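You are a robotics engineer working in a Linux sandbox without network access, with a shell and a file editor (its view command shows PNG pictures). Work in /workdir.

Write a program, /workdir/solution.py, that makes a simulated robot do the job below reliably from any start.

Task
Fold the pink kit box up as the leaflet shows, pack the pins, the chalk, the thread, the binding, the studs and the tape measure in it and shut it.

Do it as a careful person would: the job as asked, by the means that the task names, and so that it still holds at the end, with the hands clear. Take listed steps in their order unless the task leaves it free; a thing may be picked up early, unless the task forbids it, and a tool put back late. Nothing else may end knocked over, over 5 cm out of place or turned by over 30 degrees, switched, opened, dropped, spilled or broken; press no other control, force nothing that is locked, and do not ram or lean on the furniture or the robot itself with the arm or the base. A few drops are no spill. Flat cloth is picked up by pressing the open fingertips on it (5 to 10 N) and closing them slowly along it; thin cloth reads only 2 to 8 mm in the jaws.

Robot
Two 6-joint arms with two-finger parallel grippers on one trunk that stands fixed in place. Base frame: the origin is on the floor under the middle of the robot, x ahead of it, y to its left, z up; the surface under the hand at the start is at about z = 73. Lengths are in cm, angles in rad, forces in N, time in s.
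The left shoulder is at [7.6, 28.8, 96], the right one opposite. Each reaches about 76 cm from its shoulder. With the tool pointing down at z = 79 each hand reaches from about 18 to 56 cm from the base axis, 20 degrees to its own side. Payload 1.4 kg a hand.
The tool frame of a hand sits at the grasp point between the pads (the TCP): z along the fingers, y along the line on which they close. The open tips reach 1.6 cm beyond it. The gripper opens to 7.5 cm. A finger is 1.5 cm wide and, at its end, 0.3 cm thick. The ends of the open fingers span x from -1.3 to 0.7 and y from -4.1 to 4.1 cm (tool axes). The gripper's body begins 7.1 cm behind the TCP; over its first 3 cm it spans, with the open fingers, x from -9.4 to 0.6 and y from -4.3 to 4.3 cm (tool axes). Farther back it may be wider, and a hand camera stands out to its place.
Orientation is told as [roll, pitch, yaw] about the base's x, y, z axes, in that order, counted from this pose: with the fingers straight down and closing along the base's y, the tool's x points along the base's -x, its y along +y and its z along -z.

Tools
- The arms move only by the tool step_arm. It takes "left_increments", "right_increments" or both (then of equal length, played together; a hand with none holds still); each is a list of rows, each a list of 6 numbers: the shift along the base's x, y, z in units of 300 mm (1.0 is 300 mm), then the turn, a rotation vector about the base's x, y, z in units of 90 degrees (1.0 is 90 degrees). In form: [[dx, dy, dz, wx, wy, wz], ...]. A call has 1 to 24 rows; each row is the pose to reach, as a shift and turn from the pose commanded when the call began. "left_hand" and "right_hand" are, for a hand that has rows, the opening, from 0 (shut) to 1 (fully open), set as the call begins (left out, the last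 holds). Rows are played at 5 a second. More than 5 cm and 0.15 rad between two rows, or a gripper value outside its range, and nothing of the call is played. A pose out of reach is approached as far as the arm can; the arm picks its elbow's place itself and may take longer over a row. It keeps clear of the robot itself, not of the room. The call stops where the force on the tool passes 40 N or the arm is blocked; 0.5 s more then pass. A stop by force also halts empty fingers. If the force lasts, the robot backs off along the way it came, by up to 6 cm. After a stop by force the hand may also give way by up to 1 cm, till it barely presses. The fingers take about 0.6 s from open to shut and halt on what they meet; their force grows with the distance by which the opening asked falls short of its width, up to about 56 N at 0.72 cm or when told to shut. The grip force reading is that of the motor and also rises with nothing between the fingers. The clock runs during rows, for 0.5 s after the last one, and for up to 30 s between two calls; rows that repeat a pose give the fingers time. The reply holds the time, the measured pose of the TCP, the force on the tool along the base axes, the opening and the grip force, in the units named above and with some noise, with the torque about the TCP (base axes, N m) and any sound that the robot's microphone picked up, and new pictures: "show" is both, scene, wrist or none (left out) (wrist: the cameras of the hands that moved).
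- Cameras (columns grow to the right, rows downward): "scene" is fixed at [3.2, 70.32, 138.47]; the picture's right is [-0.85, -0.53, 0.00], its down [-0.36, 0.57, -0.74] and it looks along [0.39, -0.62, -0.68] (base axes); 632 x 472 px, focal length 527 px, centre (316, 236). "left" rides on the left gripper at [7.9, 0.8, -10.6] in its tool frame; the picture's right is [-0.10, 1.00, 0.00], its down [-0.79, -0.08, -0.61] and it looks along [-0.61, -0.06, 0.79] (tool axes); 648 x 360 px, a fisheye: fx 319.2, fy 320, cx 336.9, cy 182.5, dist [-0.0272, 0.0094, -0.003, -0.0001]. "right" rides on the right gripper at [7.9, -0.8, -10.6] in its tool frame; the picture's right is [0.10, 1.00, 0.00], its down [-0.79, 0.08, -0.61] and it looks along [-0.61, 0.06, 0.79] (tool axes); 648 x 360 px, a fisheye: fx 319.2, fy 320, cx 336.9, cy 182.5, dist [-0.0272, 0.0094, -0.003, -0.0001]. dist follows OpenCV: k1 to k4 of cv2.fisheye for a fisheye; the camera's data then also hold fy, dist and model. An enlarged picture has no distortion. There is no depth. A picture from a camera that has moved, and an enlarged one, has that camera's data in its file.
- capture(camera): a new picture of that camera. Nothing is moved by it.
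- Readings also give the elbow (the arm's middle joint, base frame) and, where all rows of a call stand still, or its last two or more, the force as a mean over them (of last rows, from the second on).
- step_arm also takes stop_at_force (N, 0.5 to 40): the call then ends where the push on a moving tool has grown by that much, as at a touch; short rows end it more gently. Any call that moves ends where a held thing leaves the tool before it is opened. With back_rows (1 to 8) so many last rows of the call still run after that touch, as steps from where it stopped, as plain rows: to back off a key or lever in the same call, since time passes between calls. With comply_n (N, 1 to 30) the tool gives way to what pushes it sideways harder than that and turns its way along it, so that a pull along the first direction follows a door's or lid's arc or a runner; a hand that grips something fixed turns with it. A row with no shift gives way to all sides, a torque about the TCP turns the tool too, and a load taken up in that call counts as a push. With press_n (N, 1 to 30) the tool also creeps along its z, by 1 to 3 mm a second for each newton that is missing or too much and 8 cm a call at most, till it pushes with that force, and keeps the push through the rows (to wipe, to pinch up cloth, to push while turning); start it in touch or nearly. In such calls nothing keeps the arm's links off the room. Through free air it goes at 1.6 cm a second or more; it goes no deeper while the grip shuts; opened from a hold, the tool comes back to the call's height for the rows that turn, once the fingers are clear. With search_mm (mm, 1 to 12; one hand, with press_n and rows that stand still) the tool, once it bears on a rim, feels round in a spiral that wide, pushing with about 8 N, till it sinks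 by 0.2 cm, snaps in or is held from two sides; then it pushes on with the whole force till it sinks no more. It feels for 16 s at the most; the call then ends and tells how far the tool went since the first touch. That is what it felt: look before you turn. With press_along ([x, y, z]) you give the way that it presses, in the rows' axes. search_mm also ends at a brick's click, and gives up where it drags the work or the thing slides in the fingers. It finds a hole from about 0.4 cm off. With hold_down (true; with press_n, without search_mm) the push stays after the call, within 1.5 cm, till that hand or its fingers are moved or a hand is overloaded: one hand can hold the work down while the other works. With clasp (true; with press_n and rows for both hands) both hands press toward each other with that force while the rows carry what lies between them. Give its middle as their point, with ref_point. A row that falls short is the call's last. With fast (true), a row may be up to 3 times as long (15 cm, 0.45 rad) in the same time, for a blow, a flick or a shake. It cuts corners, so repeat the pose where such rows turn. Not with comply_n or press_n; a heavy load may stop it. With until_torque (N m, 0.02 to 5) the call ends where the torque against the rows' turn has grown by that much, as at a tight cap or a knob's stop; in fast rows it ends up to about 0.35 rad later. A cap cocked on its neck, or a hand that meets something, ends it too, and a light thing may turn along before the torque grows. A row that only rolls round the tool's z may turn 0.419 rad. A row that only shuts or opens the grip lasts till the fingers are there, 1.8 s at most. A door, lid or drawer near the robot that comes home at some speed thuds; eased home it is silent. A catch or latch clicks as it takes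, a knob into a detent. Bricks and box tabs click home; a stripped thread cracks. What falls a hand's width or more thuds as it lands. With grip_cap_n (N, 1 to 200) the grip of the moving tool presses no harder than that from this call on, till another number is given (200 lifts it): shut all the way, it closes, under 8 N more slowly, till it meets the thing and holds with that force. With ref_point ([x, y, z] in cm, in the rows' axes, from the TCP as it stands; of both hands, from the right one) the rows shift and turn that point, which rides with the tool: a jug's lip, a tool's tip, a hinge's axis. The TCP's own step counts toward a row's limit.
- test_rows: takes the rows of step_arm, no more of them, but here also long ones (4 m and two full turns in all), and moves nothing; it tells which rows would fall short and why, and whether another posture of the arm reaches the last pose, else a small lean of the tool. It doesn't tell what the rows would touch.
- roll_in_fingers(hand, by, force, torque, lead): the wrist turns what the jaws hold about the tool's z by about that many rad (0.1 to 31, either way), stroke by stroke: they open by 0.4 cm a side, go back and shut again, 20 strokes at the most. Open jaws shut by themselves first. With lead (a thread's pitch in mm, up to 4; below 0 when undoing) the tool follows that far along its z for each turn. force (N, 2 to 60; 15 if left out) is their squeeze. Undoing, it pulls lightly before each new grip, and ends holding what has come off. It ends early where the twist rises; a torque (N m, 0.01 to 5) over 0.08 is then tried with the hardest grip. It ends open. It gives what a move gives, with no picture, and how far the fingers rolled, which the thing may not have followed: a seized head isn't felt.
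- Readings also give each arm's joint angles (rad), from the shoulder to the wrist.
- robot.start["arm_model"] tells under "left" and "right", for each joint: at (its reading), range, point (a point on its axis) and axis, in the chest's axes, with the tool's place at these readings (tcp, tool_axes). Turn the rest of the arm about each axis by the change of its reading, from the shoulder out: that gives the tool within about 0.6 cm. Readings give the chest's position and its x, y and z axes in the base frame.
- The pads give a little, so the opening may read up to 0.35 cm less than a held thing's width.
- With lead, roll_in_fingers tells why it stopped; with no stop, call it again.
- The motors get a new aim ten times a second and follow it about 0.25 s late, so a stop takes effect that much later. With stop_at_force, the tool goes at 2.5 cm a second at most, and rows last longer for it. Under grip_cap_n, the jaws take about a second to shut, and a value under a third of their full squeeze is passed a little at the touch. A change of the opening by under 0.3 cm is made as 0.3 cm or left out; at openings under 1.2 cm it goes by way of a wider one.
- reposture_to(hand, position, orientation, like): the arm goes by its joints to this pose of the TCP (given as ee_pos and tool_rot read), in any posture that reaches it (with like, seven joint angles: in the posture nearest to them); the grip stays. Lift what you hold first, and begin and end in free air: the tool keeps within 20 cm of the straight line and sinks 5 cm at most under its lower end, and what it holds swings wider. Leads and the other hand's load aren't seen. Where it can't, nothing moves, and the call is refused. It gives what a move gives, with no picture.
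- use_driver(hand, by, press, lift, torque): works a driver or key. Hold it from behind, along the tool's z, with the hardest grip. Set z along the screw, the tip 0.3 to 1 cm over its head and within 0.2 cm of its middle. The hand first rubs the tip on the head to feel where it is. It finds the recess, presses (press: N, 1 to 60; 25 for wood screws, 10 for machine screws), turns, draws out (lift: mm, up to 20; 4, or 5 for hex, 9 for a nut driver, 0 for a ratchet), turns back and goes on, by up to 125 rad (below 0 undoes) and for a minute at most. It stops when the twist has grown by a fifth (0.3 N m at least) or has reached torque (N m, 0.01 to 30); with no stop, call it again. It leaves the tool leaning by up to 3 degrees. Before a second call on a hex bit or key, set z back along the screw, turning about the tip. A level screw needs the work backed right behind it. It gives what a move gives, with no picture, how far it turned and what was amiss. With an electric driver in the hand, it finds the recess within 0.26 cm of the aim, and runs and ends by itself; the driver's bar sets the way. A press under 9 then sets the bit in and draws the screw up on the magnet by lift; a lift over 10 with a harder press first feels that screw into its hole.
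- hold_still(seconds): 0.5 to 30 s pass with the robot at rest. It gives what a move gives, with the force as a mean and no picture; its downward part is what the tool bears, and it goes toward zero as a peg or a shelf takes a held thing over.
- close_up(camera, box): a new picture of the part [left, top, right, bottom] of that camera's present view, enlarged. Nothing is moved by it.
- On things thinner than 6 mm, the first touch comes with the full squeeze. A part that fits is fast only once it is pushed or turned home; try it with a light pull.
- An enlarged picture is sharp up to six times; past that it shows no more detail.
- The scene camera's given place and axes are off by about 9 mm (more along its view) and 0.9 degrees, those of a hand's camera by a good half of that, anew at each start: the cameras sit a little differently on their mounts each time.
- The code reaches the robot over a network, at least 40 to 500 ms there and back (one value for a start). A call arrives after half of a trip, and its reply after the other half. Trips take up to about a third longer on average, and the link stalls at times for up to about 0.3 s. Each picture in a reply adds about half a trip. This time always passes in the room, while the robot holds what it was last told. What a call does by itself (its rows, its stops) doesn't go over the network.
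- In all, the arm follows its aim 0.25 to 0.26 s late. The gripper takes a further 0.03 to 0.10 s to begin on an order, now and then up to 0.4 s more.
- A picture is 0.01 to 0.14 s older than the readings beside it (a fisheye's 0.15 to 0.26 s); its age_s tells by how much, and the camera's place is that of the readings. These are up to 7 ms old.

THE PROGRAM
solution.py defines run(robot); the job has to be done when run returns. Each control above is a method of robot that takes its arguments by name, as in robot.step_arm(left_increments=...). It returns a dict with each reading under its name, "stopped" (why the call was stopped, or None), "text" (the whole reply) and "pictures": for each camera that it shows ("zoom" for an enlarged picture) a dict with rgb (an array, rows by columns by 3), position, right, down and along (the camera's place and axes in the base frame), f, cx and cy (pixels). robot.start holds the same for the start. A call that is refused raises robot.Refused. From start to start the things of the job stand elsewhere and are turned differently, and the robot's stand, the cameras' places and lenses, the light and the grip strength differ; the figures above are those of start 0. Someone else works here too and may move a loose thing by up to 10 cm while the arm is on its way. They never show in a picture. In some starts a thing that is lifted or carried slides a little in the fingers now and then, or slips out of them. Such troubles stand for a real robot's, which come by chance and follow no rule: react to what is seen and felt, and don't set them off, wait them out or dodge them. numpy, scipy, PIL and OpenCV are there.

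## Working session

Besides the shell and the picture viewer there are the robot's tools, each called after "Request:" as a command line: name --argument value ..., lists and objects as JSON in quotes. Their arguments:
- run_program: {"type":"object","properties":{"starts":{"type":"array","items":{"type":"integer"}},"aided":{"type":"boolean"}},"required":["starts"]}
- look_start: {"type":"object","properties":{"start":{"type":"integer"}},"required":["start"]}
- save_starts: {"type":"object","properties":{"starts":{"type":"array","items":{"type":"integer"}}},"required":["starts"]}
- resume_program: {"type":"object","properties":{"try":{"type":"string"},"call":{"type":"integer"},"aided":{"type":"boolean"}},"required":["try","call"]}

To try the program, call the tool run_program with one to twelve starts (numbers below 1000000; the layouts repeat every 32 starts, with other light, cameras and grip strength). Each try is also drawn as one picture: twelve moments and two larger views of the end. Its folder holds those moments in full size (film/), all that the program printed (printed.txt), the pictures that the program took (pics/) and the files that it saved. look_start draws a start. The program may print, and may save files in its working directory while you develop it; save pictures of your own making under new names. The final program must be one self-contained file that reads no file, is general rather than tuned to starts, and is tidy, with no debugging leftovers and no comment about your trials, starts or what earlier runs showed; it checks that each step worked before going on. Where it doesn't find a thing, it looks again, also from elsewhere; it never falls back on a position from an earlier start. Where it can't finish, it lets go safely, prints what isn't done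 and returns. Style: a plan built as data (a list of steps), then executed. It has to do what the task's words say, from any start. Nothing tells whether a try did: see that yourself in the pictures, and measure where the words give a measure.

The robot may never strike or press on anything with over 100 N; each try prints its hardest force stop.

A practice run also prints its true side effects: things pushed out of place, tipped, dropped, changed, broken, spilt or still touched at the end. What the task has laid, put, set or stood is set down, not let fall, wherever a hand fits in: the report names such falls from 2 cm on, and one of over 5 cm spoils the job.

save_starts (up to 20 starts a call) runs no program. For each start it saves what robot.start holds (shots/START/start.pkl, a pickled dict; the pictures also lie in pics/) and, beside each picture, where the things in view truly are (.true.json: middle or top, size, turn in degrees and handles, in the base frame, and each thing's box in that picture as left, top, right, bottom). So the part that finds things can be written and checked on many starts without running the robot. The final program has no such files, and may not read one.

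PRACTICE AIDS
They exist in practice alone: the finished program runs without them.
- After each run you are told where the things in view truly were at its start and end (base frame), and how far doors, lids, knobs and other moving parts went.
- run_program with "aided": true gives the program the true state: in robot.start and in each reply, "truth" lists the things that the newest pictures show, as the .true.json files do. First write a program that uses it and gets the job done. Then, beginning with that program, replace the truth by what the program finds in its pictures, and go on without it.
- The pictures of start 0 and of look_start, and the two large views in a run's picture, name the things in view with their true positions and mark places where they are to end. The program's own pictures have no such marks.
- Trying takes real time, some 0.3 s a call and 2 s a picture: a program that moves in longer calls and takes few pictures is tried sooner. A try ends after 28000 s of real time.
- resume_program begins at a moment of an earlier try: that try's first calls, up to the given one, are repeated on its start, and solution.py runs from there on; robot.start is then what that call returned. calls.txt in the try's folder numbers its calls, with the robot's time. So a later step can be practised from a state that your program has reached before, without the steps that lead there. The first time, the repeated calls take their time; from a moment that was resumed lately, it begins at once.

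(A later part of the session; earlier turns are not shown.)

```bash
cd /workdir; cat src/g_site.py
```

```text
# ---------------------------------------------------------------- hands on the card

@dataclass(frozen=True)
class Section:
    """An upright plane across a crease, in the box's frame: u runs outward from the origin, v up from the table.

    The jaws close within this plane, the camera is on one side of it, and the tool may be pitched out of it.
    """
    origin: tuple
    outward: tuple
    facing: int = 1
    pitch: float = 0

    @classmethod
    def across(cls, crease, facing, pitch=0, along=0.0):
        """At a crease of the flat blank, shifted along it toward the camera's side."""
        panel = BLANK[crease]
        return cls(tuple(panel.hinge + along * facing * np.array(panel.outward)[::-1] * (-1, 1)), panel.outward, facing, pitch)

    def vector(self, uv):
        return np.array((*self.outward, 0.0)) * uv[0] + UP * uv[1]

    def tip(self, uv, tilt, off=0.0, force=(0, 0), bearing=None):
        """The wrist tilted outward, and at uv the point between the fingertips, or that off cm farther out.

        The force acts there too, unless bearing says how far out it does.
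        """
        axes = axes_of(self.vector(-polar(90 - tilt)), self.facing * np.cross(UP, self.vector((1, 0)))) @ rot(Y, self.pitch)
        place = (*self.origin, 0) + self.vector(uv - off * polar(-tilt)) - TIP * axes[:, 2]
        outer = axes[:, 1] @ self.vector(polar(-tilt))
        return Aim(pose(place, axes), self.vector(force), np.array([0, outer * (off if bearing is None else bearing), TIP]))

    def grip(self, angle, radius, press=0):
        """Holding by its faces a flap that stands at this angle, and pressing its crease onto the table."""
        aim = self.tip((0, CARD / 2) + radius * polar(angle), 90 - angle, force=(0, -press))
        return replace(aim, point=((*self.origin, 0) - aim.pose[:3, 3]) @ aim.pose[:3, :3])


def stacked(aims):
    return np.array([aim.pose for aim in aims])


@dataclass(frozen=True)
class Grasp:
    """The left hand taking a flap of this length, at rest at this angle, by its faces."""
    section: Section
    length: float
    rest: float

    @property
    def tilt(self):
        return float(np.clip(66 - self.rest, 0, 40))

    @property
    def overlap(self):
        lowest = 0.45 + 0.75 * abs(np.sin(np.radians(self.section.pitch)))
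        return min(2.2, (self.length * polar(self.rest)[1] - lowest) / polar(self.tilt)[0])

    @property
    def radius(self):
        return self.length - self.overlap - 0.3 * min(1, abs(90 - self.tilt - self.rest) / 28)

    def scoop(self, out, width=3.3):
        """The outer finger reaching under the flap's edge, so far out from it."""
        tip = self.length * polar(self.rest) - self.overlap * polar(90 - self.tilt) + (0.15 + out, 0)
        return self.section.tip(tip, self.tilt, width / 2)

    def at(self, angle, press=0):
        return self.section.grip(angle, self.radius, press)

    def above(self):
        return self.scoop(1.1).backed(6)

    def aims(self):
        return [self.above(), self.scoop(1.1), self.at(90 - self.tilt, 4)]

    def take(self, rig):
        """From above, close the jaws on the flap."""
        rig.follow('left', [self.scoop(1.1).backed(3)], pace=1.5, width=3.3, free=True)
        rig.follow('left', [self.scoop(1.1), self.scoop(0.1)], pace=0.7)
        rig.follow('left', [self.scoop(0.1, 1.5)], width=1.5, cap=40)
        rig.follow('left', [self.at(90 - self.tilt)], pace=0.6, width=0, rest=4)
        if not 0.05 < rig.width('left') < 0.7:
            raise Trouble('the flap is not between the jaws')

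    def swing(self, rig, start, end):
        rig.follow('left', [self.at(angle, 5) for angle in np.linspace(start, end, int(abs(end - start) / 6) + 2)])

    def let_go(self, rig, angle, rest):
        """Open as far as the flap springs back from this angle, and draw off it."""
        rig.follow('left', [self.at(angle)], pace=0.8)
        rig.grip('left', max(3, 2 * self.length * abs(polar(angle - rest)[1]) + 1.2), rest=3)
        rig.follow('left', [self.at(angle).backed(6)], pace=2, rest=2)


PITCHES = 0, 10, -10, 20, -20, 30, -30


# ---------------------------------------------------------------- where to work

EASY, FIT = 2.0, 0.7
LIFTED = 17


@dataclass(frozen=True)
class Way:
    """A way to do a step: its choice, the aims in the box's frame that the hands must reach, and its drawback.

    With points to hold, the right hand presses the box down at one of them, in a stance found for the purpose.
    """
    choice: object
    left: list = ()
    right: list = ()
    drawback: float = 0
    hold: list = ()
    stance: Aim = None


class Site(Rig):
    """The rig, with the means to judge where the box should lie and to bring it there."""

    def __init__(self, robot):
        super().__init__(robot)
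        self.refused = []

    def ease(self, hand, aim):
        """How comfortably an arm takes up each of a stack of aims; below 0 it cannot."""
        errors = self.belief.x[SLOT[hand]]

        def gap_as_read(q):
            return trunk_gap(hand, twisted(chain(hand, q)[0], np.r_[-errors[10:13], 0, 0, 0]))

        q = joints(hand, aim.pose) - errors[:6]
        ease = 10 * joint_room(q)
        near = ease > 0
        aim = replace(aim, pose=aim.pose[near], force=np.broadcast_to(aim.force, (len(near), 3))[near])
        limits = [ease[near], gap_as_read(q[near]) - 0.8, self.room.gap(balls(hand, aim.pose), BALLS[:, 3]) + 1]
        if aim.force.any():
            q = aim.command(hand)
            lean = norm((chain(hand, q)[0] - aim.pose)[:, :3, 3])
            limits += [10 * joint_room(q - errors[:6]) + 0.7, gap_as_read(q - errors[:6]) - 0.3, MAX_LEAN + 0.4 - lean]
        ease[near] = np.min(limits, 0)
        return ease

    def rate(self, way, frames, bar=0):
        """The least ease along a way, for the box lying at each of the frames; exact only where above the bar."""
        rating = np.full(len(frames), EASY)
        if len(way.hold):
            rating = np.minimum(rating, (68 - norm((carried(frames, way.hold) - SHOULDER['right'])[..., :2]).min(-1)) / 4)
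        for hand in HANDS:
            for aim in getattr(way, hand)[::-1]:
                alive = rating > bar
                if alive.any():
                    rating[alive] = np.minimum(rating[alive], self.ease(hand, aim.within(frames[alive])))
        return rating

    def rate_best(self, ways, frames):
        """For each of the frames, the rating of the best of these ways, less its drawback; 0 if none will do."""
        best = np.zeros(len(frames))
        for way in ways:
            best = np.maximum(best, (1 - way.drawback) * self.rate(way, frames, best / (1 - way.drawback)))
        return best

    def find_stance(self, way, angles, frame):
        """How well the right hand can hold the box down clear of the card and the left arm, and the aim for it."""
        which, swing, tilt, roll = np.array(list(product(range(len(way.hold)), range(-60, 61, 20), range(10, 60, 9),
                                                         range(-120, 121, 30)))).T
        tips = carried(frame, way.hold)[which]
        ahead = tips - SHOULDER['right']
        ahead = np.c_[polar(np.degrees(np.arctan2(ahead[:, 1], ahead[:, 0])) + swing), 0 * swing]
        axes = axes_of(ahead * polar(tilt)[:, 1:] - UP * polar(tilt)[:, :1], -ahead) @ rot(UP, roll[:, None])
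        aim = Aim(pose(tips - TIP * axes[..., 2], axes), -14 * UP)
        rating = np.minimum(self.ease('right', aim), self.ease('right', aim.shifted(8 * UP)))
        for refused in self.refused:
            rating[norm(balls('right', aim.pose) - balls('right', refused)).max(-1) < 5] = 0
        alive = np.flatnonzero(rating > 0)
        poses = np.linalg.inv(frame) @ aim.pose
        rating[alive] = np.minimum(rating[alive], 1.3 * (body_gap(poses[alive], angles, 0) - 0.5))
        for left in way.left:
            alive = np.flatnonzero(rating > 0)
            pressing = chain('right', replace(aim, pose=aim.pose[alive]).command('right'))[0]
            gaps = arms_gap('right', np.array([aim.pose[alive], pressing]), frame @ left.pose).min(0)
            rating[alive] = np.minimum(rating[alive], (gaps - 1.5) / 2)
        best = np.argmax(np.minimum(rating, 1.3) - tilt / 200 - 0.03 * which)
        return rating[best], Aim(poses[best])

    def choose(self, ways, frame):
        """The best of these ways for the box lying there, and its rating."""
        rated = [((1 - way.drawback) * self.rate(way, frame[None])[0], way) for way in ways]
        best = 0, None
        for rating, way in sorted(rated, key=lambda pair: -pair[0])[:3]:
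            if rating > best[0] and len(way.hold):
                ease, stance = self.find_stance(way, self.belief.angles, frame)
                rating, way = min(rating, ease), replace(way, stance=stance)
            if rating > best[0]:
                best = rating, way
        return best

    def leeway(self, frames):
        """For the box at each of the frames: its gap to the surroundings, or its want of support."""
        rim = rim_points(fold(self.belief.angles))
        hull = cv2.convexHull(rim[:, :2].astype(np.float32))[:, 0]
        points = carried(frames, np.r_[rim[::20], np.c_[hull, 0 * hull[:, 0]]])
        gap = np.minimum(lookup(np.minimum(self.room.to_board, self.room.to_tall), points), norm(points[..., :2]) - 14).min(-1)
        floor = carried(frames, [(0, 0, 0), *[(*corner, 0) for corner in BLANK['floor'].outline]])
        support = lookup(self.room.to_edge, floor) - (7, -3, -3, -3, -3)
        return np.minimum(gap, support.min(-1))

    def approach(self, hand, aim, width, way):
        """Fly to an aim over the box and look from there; follow the box if it has moved."""
        for _ in range(3):
            self.make_room(hand, aim)
            self.fly(hand, aim.within(self.frame).pose, width, floor=3)
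            shift = self.look(hand)
            if shift > 1 and self.rate(way, self.frame[None])[0] <= 0:
                raise Trouble('the box has moved out of reach')
            if shift < 2:
                return
        raise Trouble('the box does not lie still')

    def hold_down(self, way, force):
        """Press the box onto the table with the right hand's shut fingers."""
        self.park('left')
        self.approach('right', way.stance.shifted(8 * UP), 0, way)
        self.follow('right', [way.stance.shifted(3 * UP), way.stance.shifted(1.8 * UP)], pace=1.8, free=True)
        self.follow('right', [way.stance, replace(way.stance, force=-force * UP)], pace=0.5)

    def rehearse(self, way):
        """Ask the robot whether the left arm can go this way beside the right one."""
        aims = [replace(aim, pose=self.belief.read_tool('left', aim.pose)) for aim in (aim.within(self.frame) for aim in way.left)]
        commands = np.array([chain('left', aim.command('left'))[0] for aim in aims])
        if 'other arm' in self.call('test_rows', left_increments=as_rows(self.arms['left'].command, commands))['text']:
            self.refused.append(self.tool('right'))
            raise Trouble('the arms would meet')

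    def lift_holder(self, way):
        self.follow('right', [way.stance, way.stance.shifted(8 * UP)], pace=2)

    def make_room(self, hand, aim):
        """Park the other arm, unless it is at work."""
        if not self.arms[OTHER[hand]].aim.force.any():
            self.park(OTHER[hand])

    def handles(self):
        """The ways to move the box: by a side that stands up, or else by the fingertips pressed on its floor."""
        angles, ways = self.belief.angles, []
        for side, facing, pitch in product(('left side', 'right side'), (1, -1), PITCHES):
            grasp = Grasp(Section.across(side, facing, pitch, 1), WALL, angles[side])
            if grasp.rest > LIFTED and body_gap(grasp.at(90).pose, angles, CARD, [side]) > 0.6:
                ways.append(Way((side, grasp), [grasp.at(90).backed(6), grasp.at(90)], drawback=abs(pitch) / 100))
        if max(angles['left side'], angles['right side']) < 45:
            for y, turn in product((-5, 5), range(0, 360, 90)):
                drag = Section((0, y), tuple(polar(turn))).tip((0, CARD), 0, force=(0, -9))
                ways.append(Way(None, [drag.shifted(7 * UP), drag], drawback=0.5))
        return ways

    def routes(self, handles):
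        """A grid of free spots, and the cheapest route to each: nodes count the spots unheld, then held by each handle."""
        here = self.belief.spot
        offsets = np.stack(np.meshgrid(np.arange(-40, 41, 2), np.arange(-60, 61, 2), np.arange(-180, 180, 6), indexing='ij'), -1)
        spots, away = here + offsets, norm(offsets * (1, 1, 0.4))
        inside = (away == 0) | (spots[..., 0] > 18) & (norm(spots[..., :2] - SHOULDER['left'][:2]) < 66)
        leeway = np.full(inside.shape, -np.inf)
        leeway[inside] = self.leeway(lying(spots[inside]))
        free = leeway > np.minimum(1.0, leeway[away == 0] - 0.8 + 0.15 * away)
        index = np.where(free, np.cumsum(free).reshape(free.shape) - 1, -1)
        spots, leeway, frames, count, start = spots[free], leeway[free], lying(spots[free]), free.sum(), index[away == 0][0]

        moves = [m for m in product((-1, 0, 1), repeat=3) if m > (0, 0, 0)]
        padded = np.pad(np.pad(index, ((1, 1), (1, 1), (0, 0)), constant_values=-1), ((0, 0), (0, 0), (1, 1)), 'wrap')
        pairs = [np.c_[np.arange(count), np.roll(padded, np.negative(m), (0, 1, 2))[1:-1, 1:-1, 1:-1][free],
                       np.full(count, round(10 * norm(np.array(m) * (2, 2, 1.5))))] for m in moves]
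        a, b, length = np.concatenate([pair[pair[:, 1] >= 0] for pair in pairs]).T
        links = []
        for layer, way in enumerate(handles, 1):
            ease = self.rate(way, frames)
            strain = 1 + 2 * way.drawback + 2 * np.maximum(0, 2.5 - leeway) + np.maximum(0, 1.5 - ease)
            ok = (ease[a] > 0.4) & (ease[b] > 0.4) & (bool(way.choice) | (spots[a, 2] == spots[b, 2]))
            stops = np.flatnonzero(ease > 0.4)
            takes = stops[self.rate(Way(None, way.choice[1].aims() if way.choice else []), frames[stops]) > 0.25]
            held, effort = layer * count, length[ok] / 40 * (strain[a[ok]] + strain[b[ok]])
            links += [(a[ok] + held, b[ok] + held, effort), (b[ok] + held, a[ok] + held, effort),
                      (takes, takes + held, np.full(len(takes), 60.0 if way.choice else 120.0)), (stops + held, stops, np.ones(len(stops)))]
        a, b, effort = map(np.concatenate, zip(*links))
        graph = sparse.coo_matrix((effort, (a, b)), ((len(handles) + 1) * count,) * 2).tocsr()
        cost, came = dijkstra(graph, indices=start, return_predecessors=True)
        return spots, cost[:count] + 8 * np.maximum(0, 3 - leeway), came

    def best_spot(self, spots, cost, steps):
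        """Which spot suits the first of these steps, and as many of the next as may be, for the least effort."""
        frames, angles = lying(spots), self.belief.angles
        ways, alive = steps[0].ways(self, angles), np.flatnonzero(np.isfinite(cost))
        worth = np.full(len(spots), -np.inf)
        worth[alive] = -cost[alive]
        for k, step in enumerate(steps[:6]):
            rating = self.rate_best(step.ways(self, angles), frames[alive])
            worth[alive] += np.interp(rating, (0, FIT, EASY), (0, 70, 90)) if k else np.interp(rating, (0, FIT, EASY), (-600, 0, 90))
            worth[alive[rating <= 0]] -= 0 if k else np.inf
            alive, angles = alive[rating > 0.5 * FIT], {**angles, **step.outcome}
        best = -np.inf, None
        for _ in range(25):
            spot = worth.argmax()
            if worth[spot] <= best[0]:
                break
            shortfall = self.rate_best(ways, frames[[spot]])[0] - self.choose(ways, frames[spot])[0]
            if shortfall < self.rate_best(ways, frames[[spot]])[0] and worth[spot] - 150 * shortfall > best[0]:
                best = worth[spot] - 150 * shortfall, spot
            worth[norm(np.c_[spots[:, :2] - spots[spot, :2], wrap(spots[:, 2] - spots[spot, 2]) / 3]) < 5] = -np.inf
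        if best[1] is None:
            raise Trouble('there is no place at which both hands can do it')
        return best[1]

    def first_leg(self, steps):
        """The handle and the spots for the first part of the way to a better place, or nothing if there is none."""
        handles = self.handles()
        spots, cost, came = self.routes(handles)
        nodes = [self.best_spot(spots, cost, steps)]
        while came[nodes[-1]] >= 0:
            nodes.append(came[nodes[-1]])
        layers, places = np.divmod(nodes[-2::-1], len(spots))
        if len(layers):
            path = spots[places[:layers.argmin()]]
            path[:, 2] = np.unwrap(path[:, 2], period=360)
            path[1:-1] = (path[:-2] + path[1:-1] + path[2:]) / 3
            return handles[layers[0] - 1], path

    def slide(self, handle, path):
        """Slide the box over the table through these spots."""
        self.park('right')
        planned = self.belief.spot.copy()
        side, grasp = handle.choice or (None, None)
        self.approach('left', grasp.above() if grasp else handle.left[0], 3.3 if grasp else 6, handle)
        shift = self.belief.spot - planned
        if norm(shift * (1, 1, 0.3)) > 2:
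            return
        frames = lying(path + np.linspace(1, 0, len(path))[:, None] * shift)
        if grasp:
            grasp = replace(grasp, rest=self.belief.angles[side])
            grasp.take(self)
            grasp.swing(self, 90 - grasp.tilt, 90)
            self.move('left', [grasp.at(90, 0.5).within(T) for T in frames], pace=2)
            self.belief.expect_spot(path[-1])
            self.belief.expect({side: max(grasp.rest, 50)}, 4)
            grasp.let_go(self, 90, self.belief.angles[side])
        else:
            above, drag = handle.left
            self.follow('left', [drag.shifted(1.2 * UP), drag.shifted(0), drag], pace=0.5)
            pulls = 4 * unit(np.diff(frames[:, :3, 3], axis=0))
            self.move('left', [replace(drag.within(T), force=drag.force + pull) for T, pull in zip(frames[1:], pulls)], pace=1, rest=2)
            self.belief.expect_spot(path[-1], 2)
            self.follow('left', [drag.shifted(0), above], pace=1.5)
        self.look('left', 'scene')

    def prepare(self, steps):
        """Bring the box to where the first of these steps can be done, and return the way to do it."""
        for _ in range(7):
            rating, way = self.choose(steps[0].ways(self, self.belief.angles), self.frame)
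            leg = rating < FIT and self.first_leg(steps)
            if not leg:
                break
            self.slide(*leg)
        if way is None:
            raise Trouble('the box does not lie where it can be worked on')
        return way
```

```bash
cd /workdir; cat src/a_base.py; cat src/b_box.py
```

```text
"""Fold the pink kit box, pack the six things into it and shut it.

Lengths are in cm, forces in N, and angles in degrees except for the arms' joints.
A pose is a 4 x 4 matrix; most functions also take stacks of them.
"""
import re
from contextlib import suppress
from dataclasses import dataclass, field, replace
from functools import cached_property, lru_cache, reduce
from itertools import groupby, product

import cv2
import numpy as np
from scipy import ndimage, sparse
from scipy.optimize import least_squares
from scipy.sparse.csgraph import dijkstra
from scipy.spatial.transform import Rotation

TABLE = 73.0
HANDS = ('left', 'right')
SIGN = {'left': 1, 'right': -1}
OTHER = {'left': 'right', 'right': 'left'}
X, Y, UP = np.eye(3)


class Trouble(Exception):
    """A step went wrong and has to be looked at again."""


class Halted(Trouble):
    """An arm met too much resistance."""


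# ---------------------------------------------------------------- geometry

def dot(a, b):
    return np.einsum('...i,...i->...', a, b)


def norm(v):
    return np.sqrt(dot(v, v))


def unit(v):
    return v / (norm(v)[..., None] + 1e-12)


def polar(angle):
    return np.stack([np.cos(np.radians(angle)), np.sin(np.radians(angle))], -1)


def wrap(angle):
    return (angle + 180) % 360 - 180


def turned(rotvec):
    return Rotation.from_rotvec(rotvec).as_matrix()


def rot(axis, angle):
    return turned(np.radians(angle) * np.asarray(axis, float))


def pose(place, axes):
    place, axes = np.asarray(place, float), np.asarray(axes, float)
    result = np.zeros(np.broadcast_shapes(place.shape[:-1], axes.shape[:-2]) + (4, 4))
    result[..., :3, :3], result[..., :3, 3], result[..., 3, 3] = axes, place, 1
    return result


def axes_of(z, x):
    """Axes with the given z, and with x as near as it can be to the given one."""
    z = unit(np.asarray(z, float))
    x = unit(x - z * dot(x, z)[..., None])
    return np.stack([x, np.cross(z, x), z], -1)


def lying(spot):
    """The pose of something that lies on the table at (x, y, yaw)."""
    spot = np.asarray(spot, float)
    (c, s), zero = np.moveaxis(polar(spot[..., 2]), -1, 0), 0 * spot[..., 0]
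    return pose(np.stack([spot[..., 0], spot[..., 1], zero + TABLE], -1),
                axes_of(np.stack([zero, zero, zero + 1], -1), np.stack([c, s, zero], -1)))


def carried(T, points):
    """Points given in the frame T, in the outer frame."""
    return np.asarray(points, float) @ np.swapaxes(T[..., :3, :3], -1, -2) + T[..., None, :3, 3]


def twisted(T, twist):
    """The pose T shifted by twist[:3] and turned about its own origin by twist[3:]."""
    return pose(T[..., :3, 3] + twist[..., :3], turned(twist[..., 3:]) @ T[..., :3, :3])


def twist_to(start, end):
    turn = end[..., :3, :3] @ np.swapaxes(start[..., :3, :3], -1, -2)
    return np.concatenate([end[..., :3, 3] - start[..., :3, 3], Rotation.from_matrix(turn).as_rotvec()], -1)


# ---------------------------------------------------------------- the arms

SHOULDER = {hand: np.array([6.0, 30.0 * SIGN[hand], 96.0]) for hand in HANDS}
NECK, UPPER, FORE, WRIST, HAND, CRANK = 2.0, 26.4, 25.22, 7.4, 16.65, 4.35
ELBOW_BEND = 0.24
TIP = 1.6
JAWS = 7.5
LIMITS = np.array([[-2.58, 3.02], [-1.536, 2.059], [0.36, 3.054], [-1.536, 1.536], [0.035, 3.107], [-2.059, 2.059]]).T
STIFFNESS = np.array([8000, 8000, 8000, 1000, 1000, 1000.0])
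FRICTION = np.radians([0.13, 0.33, 0.3, 0.25, 0.2, 0.28])
LINK_MASS = np.array([1.47, 0.98, 0.47, 0.4, 0.75])
MAX_LEAN = 8.7
FINGERS_DOWN = np.diag([-1.0, 1.0, -1.0])

# Balls (x, y, z, radius) in the tool frame that wrap the open gripper, its wrist and its camera.
BALLS = np.array([(x, s * y, z, r) for s in (1, -1) for x, y, z, r in (
    (0, 4, 0.4, 1.6), (-1, 4, -3, 2.5), (-0.8, 4.7, -5.9, 2.8), (-4.6, 4.4, -4.8, 2.7), (-7.9, 4.95, -6.65, 2.5))]
    + [(-CRANK, 0, -9, 4.5), (-CRANK, 0, -13, 3.3), (-CRANK, 0, -HAND, 3.4),
       (8.6, 0.8, -12.4, 2.2), (4.8, 0, -12.4, 1.7), (1, 0, -13, 1.8)])
BEAM_MIDDLE, BEAM_HALF = np.array([0, 0, 82.8]), np.array([15.4, 43, 3])


def joints(hand, T):
    """The joint angles that put the tool at T; out of reach, the elbow's lies beyond its limit."""
    x, z = T[..., :3, 0], T[..., :3, 2]
    wrist = T[..., :3, 3] - HAND * z - CRANK * x - SHOULDER[hand]
    ahead = unit(wrist * (1, 1, 0))
    across = np.cross(UP, ahead)
    sideways = dot(z, across)
    link = unit(z - across * sideways[..., None])
    end = wrist - WRIST * link
    out, up = dot(end, ahead) - NECK, end[..., 2]
    span = np.hypot(out, up) + 1e-9
    upper = np.arctan2(up, out) + np.arccos(np.clip((UPPER ** 2 + span ** 2 - FORE ** 2) / (2 * UPPER * span), -1, 1))
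    fore = np.arctan2(up - UPPER * np.sin(upper), out - UPPER * np.cos(upper))
    pitch = np.arctan2(link[..., 2], dot(link, ahead))
    pitch = np.where(pitch > 1.6, pitch - 2 * np.pi, pitch)
    x0 = np.cross(across, link)
    return np.stack([-SIGN[hand] * np.arctan2(ahead[..., 1], ahead[..., 0]), np.pi / 2 - upper,
                     ELBOW_BEND + upper - fore, fore - pitch - ELBOW_BEND,
                     np.pi / 2 + SIGN[hand] * np.arcsin(np.clip(sideways, -1, 1)),
                     -SIGN[hand] * np.arctan2(dot(x, np.cross(z, x0)), dot(x, x0))], -1)


def chain(hand, q):
    """The tool's pose, and a point and the axis of each joint, at the joint angles q."""
    s, q = SIGN[hand], np.moveaxis(q, -1, 0)[..., None]
    ahead = X * np.cos(q[0]) - s * Y * np.sin(q[0])
    across = np.cross(UP, ahead)
    pitches = np.pi / 2 - np.cumsum([q[1], q[2] - ELBOW_BEND, q[3] + ELBOW_BEND], 0)
    upper, fore, link = ahead * np.cos(pitches) + UP * np.sin(pitches)
    points = SHOULDER[hand] + np.cumsum([0 * ahead, NECK * ahead, UPPER * upper, FORE * fore, WRIST * link, 0 * ahead], 0)
    z = link * np.sin(q[4]) - s * across * np.cos(q[4])
    x0 = np.cross(across, link)
    x = x0 * np.cos(q[5]) - s * np.cross(z, x0) * np.sin(q[5])
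    axes = [0 * ahead - s * UP, across, across, across, -s * x0, -s * z]
    return pose(points[5] + HAND * z + CRANK * x, axes_of(z, x)), np.stack(list(points), -2), np.stack(axes, -2)


def leaned(hand, q, point, force):
    """The joint angles to command so that the soft arm, held at q, presses with this force at this point."""
    T, points, axes = chain(hand, q)
    give = dot(np.cross(axes, point[..., None, :] - points), force[..., None, :]) / STIFFNESS
    shift = norm(chain(hand, q + give)[0][..., :3, 3] - T[..., :3, 3])
    return q + give * np.minimum(1, MAX_LEAN / (shift + 1e-9))[..., None]


def balls(hand, T):
    return carried(T, BALLS[:, :3] * (1, SIGN[hand], 1))


def box_distance(offsets):
    return norm(np.maximum(offsets, 0)) + np.minimum(reduce(np.maximum, np.moveaxis(offsets, -1, 0)), 0)


def trunk_gap(hand, T):
    """The gap between the gripper and the robot's beam and shoulders."""
    at = balls(hand, T)
    beam = box_distance(abs(at - BEAM_MIDDLE) - BEAM_HALF)
    shoulder = box_distance(np.stack([np.hypot(at[..., 0] - 7, abs(at[..., 1]) - 30) - 5.8, abs(at[..., 2] - 96) - 10], -1))
    return (np.minimum(beam, shoulder) - BALLS[:, 3]).min(-1)


def off_the_trunk(hand, T):
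    """The pose T, shifted away from the trunk if the robot would refuse it as too near."""
    for _ in range(3):
        gap, *beside = trunk_gap(hand, twisted(T, 0.1 * np.eye(4, 6, -1)))
        T = twisted(T, np.r_[unit(np.array(beside) - gap) * max(0, 0.6 - gap), 0, 0, 0])
    return T


def joint_room(q):
    return np.minimum(q - LIMITS[0], LIMITS[1] - q).min(-1)


ARM_RADII = np.r_[BALLS[:, 3], np.full(14, 3.6)]


def arm_balls(hand, T):
    """The middles of the balls that wrap the whole arm; their sizes are ARM_RADII."""
    points = chain(hand, joints(hand, T))[1]
    stops = np.r_[np.linspace(1.1, 1.85, 6), np.linspace(2, 3, 7), 3.5]
    return np.concatenate([balls(hand, T), np.maximum(0, 1 - abs(stops[:, None] - np.arange(6))) @ points], -2)


def arms_gap(hand, T, other_T):
    """The gap between one arm with its tool at T and the other with its tool at other_T."""
    own, other = arm_balls(hand, T), arm_balls(OTHER[hand], other_T)
    return (norm(own[..., None, :] - other[..., None, :, :]) - ARM_RADII[:, None] - ARM_RADII).min((-1, -2))


def finger_slice(height, width, count=2):
    """Points on the inner and outer faces of both fingers, so far above their tips."""
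    back = np.interp(height, (0, 1.05, 3.25, 5.2, 6.2, 6.65), (-0.65, -1.35, -3.35, -5.35, -7.35, -9.4))
    return np.array([[(x, s * (width / 2 + y), TIP - height) for x in np.linspace(back, 0.6, count)
                      for y in (0, 0.25 + 0.344 * min(height, 6.7))] for s in (1, -1)])


@lru_cache
def gripper_skin(width):
    """Points (x, y, z, radius) on the gripper, opened this wide, from 2.5 cm above its tips on."""
    skin = [(*point, 0) for height, count in ((3, 4), (4, 4), (5, 5), (5.8, 6), (6.65, 8), (7.8, 8))
            for point in finger_slice(height, width, count).reshape(-1, 3)]
    skin += [(x, y, TIP - h, 0) for x in np.linspace(-9.4, 0.6, 7) for y in np.linspace(-4.4, 4.4, 5) for h in (8.4, 10.3)]
    skin += [(-CRANK, 0, TIP - h, 3) for h in (13, 16, 19, 22)] + [(x, 0, -12.2, 1) for x in (0, 1.5, 3, 4.5, 6)]
    return np.array(skin + [(8.3, 0, -12, 2.6)])


# ---------------------------------------------------------------- the box

CARD = 0.3
HALF_LENGTH, HALF_WIDTH = 10.65, 8.16
WALL, TOP, INNER, LID, FLAP = 4.82, 0.66, 4.62, 15.24, 3.92


@dataclass(frozen=True)
class Panel:
    """A panel of the flat blank. Its frame has the floor's middle as origin and y toward the lid."""
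    parent: str
    hinge: tuple
    outward: tuple
    outline: tuple

    @property
    def length(self):
        return ((np.array(self.outline) - self.hinge) @ self.outward).max()

    @property
    def breadth(self):
        """Half the length of the edge that lies opposite the hinge."""
        corners = np.array(self.outline) - self.hinge
        return abs(corners[corners @ self.outward > self.length - 0.01] @ self.outward[::-1]).min()


def cut_blank():
    def both(*half):
        return half + tuple((-x, y) for x, y in half[::-1])

    blank = {
        'floor': Panel('', (0, 0), (0, 0), both((10.65, -8.16), (10.65, 8.16))),
        'front wall': Panel('floor', (0, -8.16), (0, -1), both((10.75, -12.98), (10.75, -8.16))),
        'wall top': Panel('front wall', (0, -12.98), (0, -1), both((10.35, -13.64), (10.35, -12.98))),
        'inner wall': Panel('wall top', (0, -13.64), (0, -1), both((10.15, -18.26), (10.35, -13.64))),
        'back wall': Panel('floor', (0, 8.16), (0, 1), both((10.68, 8.16), (10.68, 12.98))),
        'lid': Panel('back wall', (0, 12.98), (0, 1), both((10.2, 12.98), (10.2, 28.22))),
        'lid flap': Panel('lid', (0, 28.22), (0, 1), both((9.72, 28.22), (8.58, 32.14)))}
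    for s, side in ((-1, 'left '), (1, 'right ')):
        for name, parent, hinge, outward, outline in (
                ('side', 'floor', (10.65, 0), (1, 0), ((10.65, -7.82), (15.47, -7.82), (15.47, 7.82), (10.65, 7.82))),
                ('front ear', side + 'side', (13.1, -7.82), (0, -1),
                 ((10.93, -7.82), (10.93, -13.8), (14.35, -13.8), (15.29, -11.75), (15.29, -7.82))),
                ('back ear', side + 'side', (13.1, 7.82), (0, 1),
                 ((10.93, 7.82), (15.28, 7.82), (15.28, 11.35), (14.28, 13.33), (10.93, 13.33))),
                ('wing', 'lid', (10.2, 22), (1, 0), ((10.2, 13.4), (11.79, 14.12), (12.61, 15.04), (13.41, 16.27),
                                                     (14.22, 17.96), (14.22, 25.95), (10.2, 27.53)))):
            blank[side + name] = Panel(parent, (s * hinge[0], hinge[1]), (s * outward[0], outward[1]),
                                       tuple((s * x, y) for x, y in outline[::s]))
    return blank


BLANK = cut_blank()
PANELS = list(BLANK)
CREASES = PANELS[1:]


def rides_on(panel, crease):
    return bool(panel) and (panel == crease or rides_on(BLANK[panel].parent, crease))


RIDES = np.array([[rides_on(panel, crease) for crease in CREASES] for panel in PANELS])


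def solid(name):
    """A panel's faces (normal, offset, whether it is a bare cut) and points with directions along its rims."""
    creases = [p for n, p in BLANK.items() if p.parent and name in (n, p.parent)]
    faces, rims = [(*UP, CARD / 2, 0), (*-UP, CARD / 2, 0)], []
    corners = np.array(BLANK[name].outline)
    for a, b in zip(corners, np.roll(corners, -1, 0)):
        along, count = unit(b - a), int(norm(b - a) / 0.6)
        normal = np.array([along[1], -along[0]])
        cut = all(abs((a - p.hinge) @ p.outward) + abs((b - p.hinge) @ p.outward) > 0.01 for p in creases)
        faces.append((*normal, 0, normal @ a, cut))
        rims += [(PANELS.index(name), *a + (b - a) * (k + 0.5) / count, z, *along, 0)
                 for k in range(count) for z in (CARD / 2, -CARD / 2)]
    return np.array(faces), np.array(rims)


FACES = [solid(name)[0] for name in PANELS]
RIMS = np.concatenate([solid(name)[1] for name in PANELS])
RIM_PANEL = RIMS[:, 0].astype(int)


def fold(angles):
    """The pose of each panel in the box's frame, whose origin is on the table."""
    frames = {'floor': pose(UP * CARD / 2, np.eye(3))}
    for name in CREASES:
        panel = BLANK[name]
        turn, hinge = rot(np.cross((*panel.outward, 0), UP), angles[name]), np.array((*panel.hinge, 0))
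        frames[name] = frames[panel.parent] @ pose(hinge - turn @ hinge, turn)
    return np.array(list(frames.values()))


def rim_points(frames, chosen=slice(None)):
    T = frames[RIM_PANEL[chosen]]
    return dot(T[:, :3, :3], RIMS[chosen, None, 1:4]) + T[:, :3, 3]


def hits_pink(frames, origin, rays):
    """Whether each ray first meets a printed face of the card, rather than a cut edge or nothing."""
    depth, pink = np.full(len(rays), np.inf), np.zeros(len(rays), bool)
    for T, faces in zip(frames, FACES):
        normals = faces[:, :3] @ T[:3, :3].T
        rate = rays @ normals.T + 1e-12
        reach = (faces[:, 3] - normals @ (origin - T[:3, 3])) / rate
        entries = np.where(rate < 0, reach, -np.inf)
        near = entries.max(1)
        hit = (near < np.where(rate < 0, np.inf, reach).min(1)) & (near > 0) & (near < depth)
        depth[hit], pink[hit] = near[hit], faces[entries[hit].argmax(1), 4] == 0
    return pink


def card_gap(frames, points, skip=()):
    """How far points are from the nearest panel."""
    gaps = []
    for T, name in zip(frames, PANELS):
        if name not in skip:
            low, high = np.min(BLANK[name].outline, 0), np.max(BLANK[name].outline, 0)
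            local = (points - T[:3, 3]) @ T[:3, :3]
            gaps.append(box_distance(abs(local - (*(low + high) / 2, 0)) - (*(high - low) / 2, CARD / 2)))
    return np.min(gaps, 0, initial=np.inf)


def body_gap(poses, angles, width, skip=()):
    """The gap between the gripper's body, at poses in the box's frame, and the table or the box folded like this."""
    skin = gripper_skin(width)
    points = carried(poses, skin[:, :3])
    return (np.minimum(card_gap(fold(angles), points, skip), points[..., 2]) - skin[:, 3]).min(-1)


def rise(angles, crease):
    """The angle between the table and a panel, counting the creases between it and the floor."""
    return angles[crease] + rise(angles, BLANK[crease].parent) if crease in angles else 0
```

```bash
cd /workdir; cat src/h_steps.py; cat src/i_pack.py
```

```text
# ---------------------------------------------------------------- folding the tray

def sections(crease, pitches):
    """The sections at which a flap may be worked, each with its drawback."""
    for pitch, share, facing in product(pitches, (0, 0.34, -0.34), (1, -1)):
        if share >= 0 or not pitch:
            yield Section.across(crease, facing, pitch, share * BLANK[crease].breadth), abs(pitch) / 100 + abs(share) / 6


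def flat_points(*places):
    return [(x, y, CARD) for x, y in places]


@dataclass(frozen=True)
class Prise:
    """Lift a flap off the table: one fingertip presses inside its crease, the other pushes its edge, and the hand rolls."""
    crease: str
    inside: float
    roll: float = 42
    tries = 5
    PRESS = 20

    def __str__(self):
        return f'lifting the {self.crease}'

    @property
    def outcome(self):
        return {self.crease: 22}

    def done(self, rig):
        return rise(rig.belief.angles, self.crease) >= LIFTED

    def span(self, angle, roll=0):
        """The opening that reaches from the inner fingertip to the edge of the flap."""
        return self.inside * polar(roll)[0] + polar(angle - roll) @ (BLANK[self.crease].length, CARD / 2)

    def rolled(self, section, rest, roll, press):
        angle = roll + np.degrees(np.arcsin(polar(rest)[1] + self.inside * polar(roll)[1] / BLANK[self.crease].length))
        return section.tip((-self.inside, CARD), -roll, -self.span(angle, roll) / 2, (-0.15 * press, -press))

    def leaving(self, section):
        return section.tip((-self.inside - 1, 2), -self.roll, -3.4)

    @staticmethod
    def viewing(section):
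        return section.tip((0, 6), -25)

    def ways(self, rig, angles):
        ways = []
        for section, drawback in sections(self.crease, (0,)):
            aims = [self.rolled(section, 0, roll, self.PRESS) for roll in (0, self.roll)]
            if body_gap(stacked(aims), angles, 6.4).min() > 0.3:
                ways.append(Way(section, [aims[0].backed(7), *aims, self.leaving(section), self.viewing(section)], drawback=drawback))
        return ways

    def perform(self, rig, way):
        section, rest = way.choice, max(0, rise(rig.belief.angles, self.crease))
        span = self.span(rest)
        width = min(JAWS, span + 1.3)
        landing = span - self.inside + 0.8 - width

        def level(u, v, width, press=0, pull=0):
            return section.tip((u, v), 2.5, -width / 2, (-pull, -press), -0.1 * width * (pull > 0))

        rig.approach('left', level(landing, 7, width), width, way)
        rig.follow('left', [level(landing, 1.4, width)], pace=2, free=True)
        rig.follow('left', [level(landing, CARD, width), level(landing, CARD, width, 8)], pace=0.5)
        rig.follow('left', [level(-self.inside, CARD, span, 8)], width=span - 0.05, cap=20, rest=2)
        rig.follow('left', [level(-self.inside, CARD, span, self.PRESS, 3)], pace=0.8, rest=0)
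        rig.grip('left', span - 2.5, cap=8)
        rig.follow('left', [self.rolled(section, rest, roll, self.PRESS) for roll in np.linspace(0, self.roll, 8)])
        rig.follow('left', [section.tip((-self.inside, CARD), -self.roll, -3.4, (0, -12))], width=6.8)
        rig.follow('left', [section.tip((-self.inside, CARD), -self.roll, -3.4), self.leaving(section), self.viewing(section)], pace=2, rest=2)
        own = rig.belief.angles[self.crease]
        rig.belief.expect({self.crease: own + 12}, 8)
        rig.look('left', doubts=[{self.crease: own}, {self.crease: own + 26}])


@dataclass(frozen=True)
class Fold:
    """Take a lifted flap by its faces, and hold it overbent so that it springs back to the wanted angle."""
    crease: str
    to: float
    enough: float
    tries = 3
    KEPT = 0.58

    def __str__(self):
        return f'folding the {self.crease}'

    @property
    def outcome(self):
        return {self.crease: self.KEPT * self.to}

    def done(self, rig):
        return rig.belief.angles[self.crease] >= self.enough

    def ways(self, rig, angles):
        ways = []
        for section, drawback in sections(self.crease, PITCHES):
            grasp = Grasp(section, BLANK[self.crease].length, angles[self.crease])
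            turning = [grasp.at(angle, 5) for angle in (90, (90 + self.to) / 2, self.to)]
            low = body_gap(stacked(turning), angles, CARD, BLANK).min()
            skip = [name for name in PANELS if rides_on(name, self.crease)] + [BLANK[self.crease].parent]
            if low > -0.1 and body_gap(stacked(grasp.aims() + turning), angles, CARD, skip).min() > 0.1:
                ways.append(Way(grasp, grasp.aims() + turning, drawback=drawback))
        return ways

    def perform(self, rig, way):
        rig.approach('left', way.choice.above(), 3.3, way)
        grasp = replace(way.choice, rest=rig.belief.angles[self.crease])
        rest = self.outcome[self.crease]
        grasp.take(rig)
        grasp.swing(rig, 90 - grasp.tilt, self.to)
        rig.wait(22)
        grasp.swing(rig, self.to, rest + 3)
        grasp.let_go(rig, rest + 3, rest)
        rig.belief.expect(self.outcome)
        rig.belief.expect({name: -7 for name in CREASES if BLANK[name].parent == self.crease}, 3)
        rig.belief.loosen(0.4, 1.5, 0)
        rig.look('left', 'scene', doubts=[{self.crease: grasp.rest}])


@dataclass(frozen=True)
class Ear:
    """Take an ear from above and swing it in about its upright crease, while the other hand holds the box down."""
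    crease: str
    hold: tuple
    press: float
    tries = 6
    ENOUGH = 78

    def __str__(self):
        return f'turning in the {self.crease}'

    @property
    def outcome(self):
        return {self.crease: 88}

    def done(self, rig):
        return rig.belief.angles[self.crease] >= self.ENOUGH

    def at(self, angles, angle, facing):
        """With the camera toward the ear's free end (facing 1), the fingers' slope needs more room from the crease."""
        panel = BLANK[self.crease]
        up, out = X * np.sign(panel.hinge[0]), np.array((*panel.outward, 0))
        radius = panel.length - (1.3 if facing > 0 else 1.6)
        place = up * (HALF_LENGTH + 2.44 + TIP) + out * (abs(panel.hinge[1]) + radius)
        return Aim(pose(place, axes_of(-up, facing * out))).within(fold({**angles, self.crease: angle})[PANELS.index(self.crease)])

    def ways(self, rig, angles):
        ways = []
        for facing, to, drawback in ((-1, 155, 0), (1, 148, 0.3)):
            aims = [self.at(angles, angle, facing) for angle in np.linspace(angles[self.crease], to, 4)]
            ways.append(Way((facing, to), [aims[0].backed(5), *aims, aims[2].backed(6)], drawback=drawback, hold=flat_points(*self.hold)))
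        return ways

    def perform(self, rig, way):
        facing, to = way.choice
        rig.hold_down(way, self.press)
        rig.approach('left', way.left[0], 3, way)
        rig.rehearse(way)
        angles, rest = rig.belief.angles, 0.58 * to

        def swing(start, end):
            rig.follow('left', [self.at(angles, angle, facing) for angle in np.linspace(start, end, int(abs(end - start) / 6) + 2)])

        start = self.at(angles, angles[self.crease], facing)
        rig.follow('left', [start.backed(3)], pace=1.5, free=True)
        rig.follow('left', [start], pace=1)
        rig.grip('left', 0, cap=25, rest=5)
        if not 0.05 < rig.width('left') < 0.7:
            raise Trouble('the ear is not between the jaws')
        swing(angles[self.crease], to)
        rig.wait(15)
        swing(to, rest)
        rig.grip('left', 2.3)
        rig.follow('left', [self.at(angles, rest, facing).backed(6)], pace=2, rest=2)
        rig.lift_holder(way)
        rig.belief.expect({self.crease: rest}, 8)
        rig.look('left', 'right', doubts=[{self.crease: angles[self.crease]}, {self.crease: rest - 25}])


FLOOR_POINTS = flat_points((0, 2), (4, 2), (-4, 2), (0, 4.5), (4, 4.5), (-4, 4.5))


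def rolled_in(angles):
    return angles['wall top'] + angles['inner wall'] > 88


@dataclass(frozen=True)
class RaiseFront:
    """Take the lifted inner wall and draw the front wall upright by it."""
    tries = 3
    outcome = {'front wall': 49, 'inner wall': 23}

    def __str__(self):
        return 'raising the front wall'

    def done(self, rig):
        return rig.belief.angles['front wall'] >= 42 or rolled_in(rig.belief.angles)

    @staticmethod
    def at(grasp, wall, end, force):
        """The front wall and the gripped inner wall at these angles to the table."""
        tip = (-WALL - TOP, CARD / 2) + WALL * polar(wall) + TOP * polar((wall + end) / 2) + grasp.radius * polar(end)
        return grasp.section.tip(tip, 90 - end, force=force * polar(wall + 90))

    def ways(self, rig, angles):
        ways = []
        for section, drawback in sections('inner wall', PITCHES[:5]):
            grasp = Grasp(section, INNER, rise(angles, 'inner wall'))
            aims = grasp.aims() + [self.at(grasp, 45, 75, 5), self.at(grasp, 90, 100, 5)]
            if body_gap(stacked(aims), angles, CARD, ['inner wall']).min() > 0.4:
                ways.append(Way(grasp, aims, drawback=drawback, hold=FLOOR_POINTS))
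        return ways

    def perform(self, rig, way):
        rig.hold_down(way, 18)
        rig.approach('left', way.choice.above(), 3.3, way)
        rig.rehearse(way)
        grasp = replace(way.choice, rest=rise(rig.belief.angles, 'inner wall'))
        grasp.take(rig)
        rising = zip(np.linspace(0, 90, 12), np.linspace(90 - grasp.tilt, 100, 12), [0, 3] + [5] * 10)
        rig.follow('left', [self.at(grasp, *stage) for stage in rising])
        rig.wait(10)
        rig.follow('left', [self.at(grasp, *stage) for stage in np.linspace((90, 100, 5), (52, 72, 0), 6)])
        rig.grip('left', 3)
        rig.follow('left', [self.at(grasp, 52, 72, 0).backed(6)], pace=2, rest=2)
        rig.lift_holder(way)
        before = {crease: rig.belief.angles[crease] for crease in self.outcome}
        rig.belief.expect(self.outcome, 8)
        rig.look('left', 'right', doubts=[before])


@dataclass(frozen=True)
class RollOver:
    """Push the front wall up, roll the inner wall over it between the jaws, and press with the palm till its tabs click."""
    tries = 4
    outcome = {'front wall': 90, 'wall top': 80, 'inner wall': 100, 'left side': 89, 'right side': 89}
    # The inner fingertip's u and v, the opening, the tilt, and the force along u and v.
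    STROKE = ((7.5, 13, 3.9, 0, 0, 0), (7.5, 7.2, 3.9, 0, 0, 0), (4.5, 7.4, 3.9, 0, 0, 0), (2, 8, 3.9, 0, -2, 0), (0, 8, 3.9, 0, -3, 0),
              (-1.2, 7.6, 3.9, 0, -4, -2), (-2.1, 6.5, 3.9, 0, -2, -5), (-2.3, 5, 3.9, 0, 0, -6), (-2.3, 3.8, 3.4, 0, 0, -6))
    # The same for an inner wall that has been rolled in before: the outer finger brings the front wall up.
    GATHER = ((-2.7, 12, 7.2, 0, 0, 0), (-2.7, 6.5, 7.2, 0, 0, 0), (-2.7, 3.1, 7.2, 0, 0, 0), (-4.5, 3.8, 7.2, 5, 0, 0),
              (-4.6, 4.9, 6, 11, -2, 0), (-5.7, 5.5, 6, 15, -3, 0), (-3.8, 5, 4, 15, 0, 0), (-2.6, 3.9, 2.8, 0, 0, -4))
    SQUEEZE = (-1.9, 3, 2.7, 0, 0, -6), (-1.3, 2.2, 1.9, 0, 0, -6), (-0.8, 2, 1, 0, 0, -3)
    # The palm's force, and the cap on the jaws'.
    PRESSES = (22, 8), (31, 5), (35, 5), (35, 2), (37, 9), (37, 4), (40, 5), (37, 2), (44, 5)

    def __str__(self):
        return 'locking the inner wall'

    def done(self, rig):
        angles = rig.belief.angles
        return angles['front wall'] > 80 and rise(angles, 'inner wall') > 255

    @staticmethod
    def stroke(section, u, v, width, tilt, *force):
        return section.tip((u, v), tilt, -width / 2, force)

    @staticmethod
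    def palm(section, v, pitch, press=0):
        aim = replace(section, pitch=pitch).tip((-TOP / 2, v), 0, force=(0, -press))
        return replace(aim, point=np.array([-9.4, 0, -6.6]))

    def ways(self, rig, angles):
        stages = (self.GATHER if rolled_in(angles) else self.STROKE) + self.SQUEEZE
        return [Way((section, stages), [self.stroke(section, *stages[k]) for k in (0, 1, 5, -1)] + [self.palm(section, 1.5, 24, 35)],
                    hold=FLOOR_POINTS) for section in (Section.across('front wall', facing, 0, 5) for facing in (1, -1))]

    def perform(self, rig, way):
        (section, stages), clicks = way.choice, rig.clicks
        rig.hold_down(way, 18)
        rig.approach('left', way.left[0], stages[0][2], way)
        rig.rehearse(way)
        rig.follow('left', [way.left[1]], pace=2, free=True)
        for width, run in groupby(stages[2:], lambda stage: stage[2]):
            rig.follow('left', [self.stroke(section, *stage) for stage in run], pace=0.9 if width > 3.5 else 0.4, width=width, cap=200, rest=2)
        rig.grip('left', 0, rest=5)
        rig.grip('left', 1.3)
        rig.follow('left', [self.palm(section, 2.6, 0), self.palm(section, 2.6, 24)])
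        rig.grip('left', 0, cap=12, rest=5)
        for press, cap in self.PRESSES:
            if rig.clicks < clicks + 2:
                with suppress(Halted):
                    rig.follow('left', [self.palm(section, 1.5, 24, press)], pace=0.5, width=0, cap=cap, rest=18)
        rig.follow('left', [self.palm(section, 2.5, 24)], pace=2)
        rig.grip('left', 3 if rig.clicks > clicks else JAWS)
        rig.follow('left', [self.palm(section, 9, 24), self.palm(section, 10, 0)], pace=2, rest=2)
        rig.lift_holder(way)
        sprung = [{'front wall': wall, 'wall top': 39, 'inner wall': 73} for wall in (53, 35, 70)]
        rig.belief.expect(self.outcome, 4)
        rig.look('left', 'right', 'scene', doubts=[] if rig.clicks >= clicks + 2 else sprung)


# ---------------------------------------------------------------- packing

def jaws_around(spot, foot, pitch, turn=0, cant=0):
    """The jaws across the narrow side of a thing: pitched about the line they close on, and canted across it."""
    level = axes_of(-UP, np.array([*polar(spot[2] + turn), 0]))
    axes = level @ rot(X, cant) @ rot(Y, pitch)
    tip = np.array([*spot[:2], foot + 0.6 + 0.006 * abs(pitch) + 0.025 * abs(cant)]) + 0.7 * level[:, 0]
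    return Aim(pose(tip - TIP * axes[:, 2], axes))


@dataclass(frozen=True)
class Pack:
    """Pick a thing up and set it down at its place in the box."""
    name: str
    tries = 6
    outcome = {}
    CARRY = 6.2

    def __str__(self):
        return f'packing the {self.name}'

    def done(self, rig):
        return self.name in rig.packed

    def pick(self, rig, hold):
        spot, foot = rig.things[self.name]
        return jaws_around(spot, TABLE + foot, *hold)

    def pick_ease(self, rig, hand, aim):
        """How well a hand reaches an aim at the thing, clear of the table, the box and the other things."""
        poses = stacked([aim, aim.shifted(self.CARRY * UP)])
        ease = min(10 * joint_room(joints(hand, poses) - rig.belief.x[SLOT[hand][:6]]).min(), trunk_gap(hand, poses).min() - 0.8)
        if ease <= 0:
            return ease
        skin = gripper_skin(6.6)
        lowest = (carried(aim.pose, skin[:, :3])[:, 2] - skin[:, 3]).min() - TABLE - rig.things[self.name][1] - 1.9
        tall = (lookup(rig.room.to_tall, balls(hand, aim.pose)) - BALLS[:, 3]).min() + 1
        return min(ease, 3 * lowest, tall)

    def ways(self, rig, angles):
        thing, ways = THINGS[self.name], []
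        for hand, pitch in product(HANDS[::-1], (0, 10, -12, -24, -34)):
            holds = product([pitch], range(0, 360, 30 if thing.round else 180), (0, 7, -7, 13, -13))
            ease, hold = max((min(self.pick_ease(rig, hand, self.pick(rig, hold)), 1.5) - abs(hold[2]) / 15, hold) for hold in holds)
            for yaw in (90, -90):
                put = jaws_around((*thing.slot, yaw), CARD + 0.1, pitch)
                if ease > 0.1 and body_gap(put.pose, angles, thing.size[1] + 0.9) > 0.1:
                    drawback = min(0.6, abs(pitch) / 100 + 0.3 * (1.5 - ease))
                    ways.append(Way((hand, hold), **{hand: [put.shifted(self.CARRY * UP), put]}, drawback=drawback))
        return ways

    def perform(self, rig, way):
        (hand, hold), thing = way.choice, THINGS[self.name]
        above, put = getattr(way, hand)
        rig.park(OTHER[hand])
        for _ in range(3):
            rig.fly(hand, self.pick(rig, hold).shifted(self.CARRY * UP).pose, min(JAWS, thing.size[1] + 2.6), floor=3)
            shift = rig.locate(self.name, hand)
            if self.pick_ease(rig, hand, self.pick(rig, hold)) <= 0:
                raise Trouble(f'the {self.name} lay elsewhere')
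            if shift < 2:
                break
        pick = self.pick(rig, hold)
        rig.move(hand, [pick.shifted(2.5 * UP)], pace=2, free=True)
        rig.move(hand, [pick], pace=1)
        rig.grip(hand, 0, cap=22, rest=6)
        if abs(rig.width(hand) + 0.15 - thing.size[1]) > 0.8:
            rig.grip(hand, min(JAWS, max(rig.width(hand), thing.size[1]) + 2))
            raise Trouble(f'the jaws did not close on the {self.name}')
        rig.carry(hand, self.name, [pick.shifted(self.CARRY * UP)], above, put)
        rig.look(hand)
        rig.locate(self.name, hand, 0.6)
```

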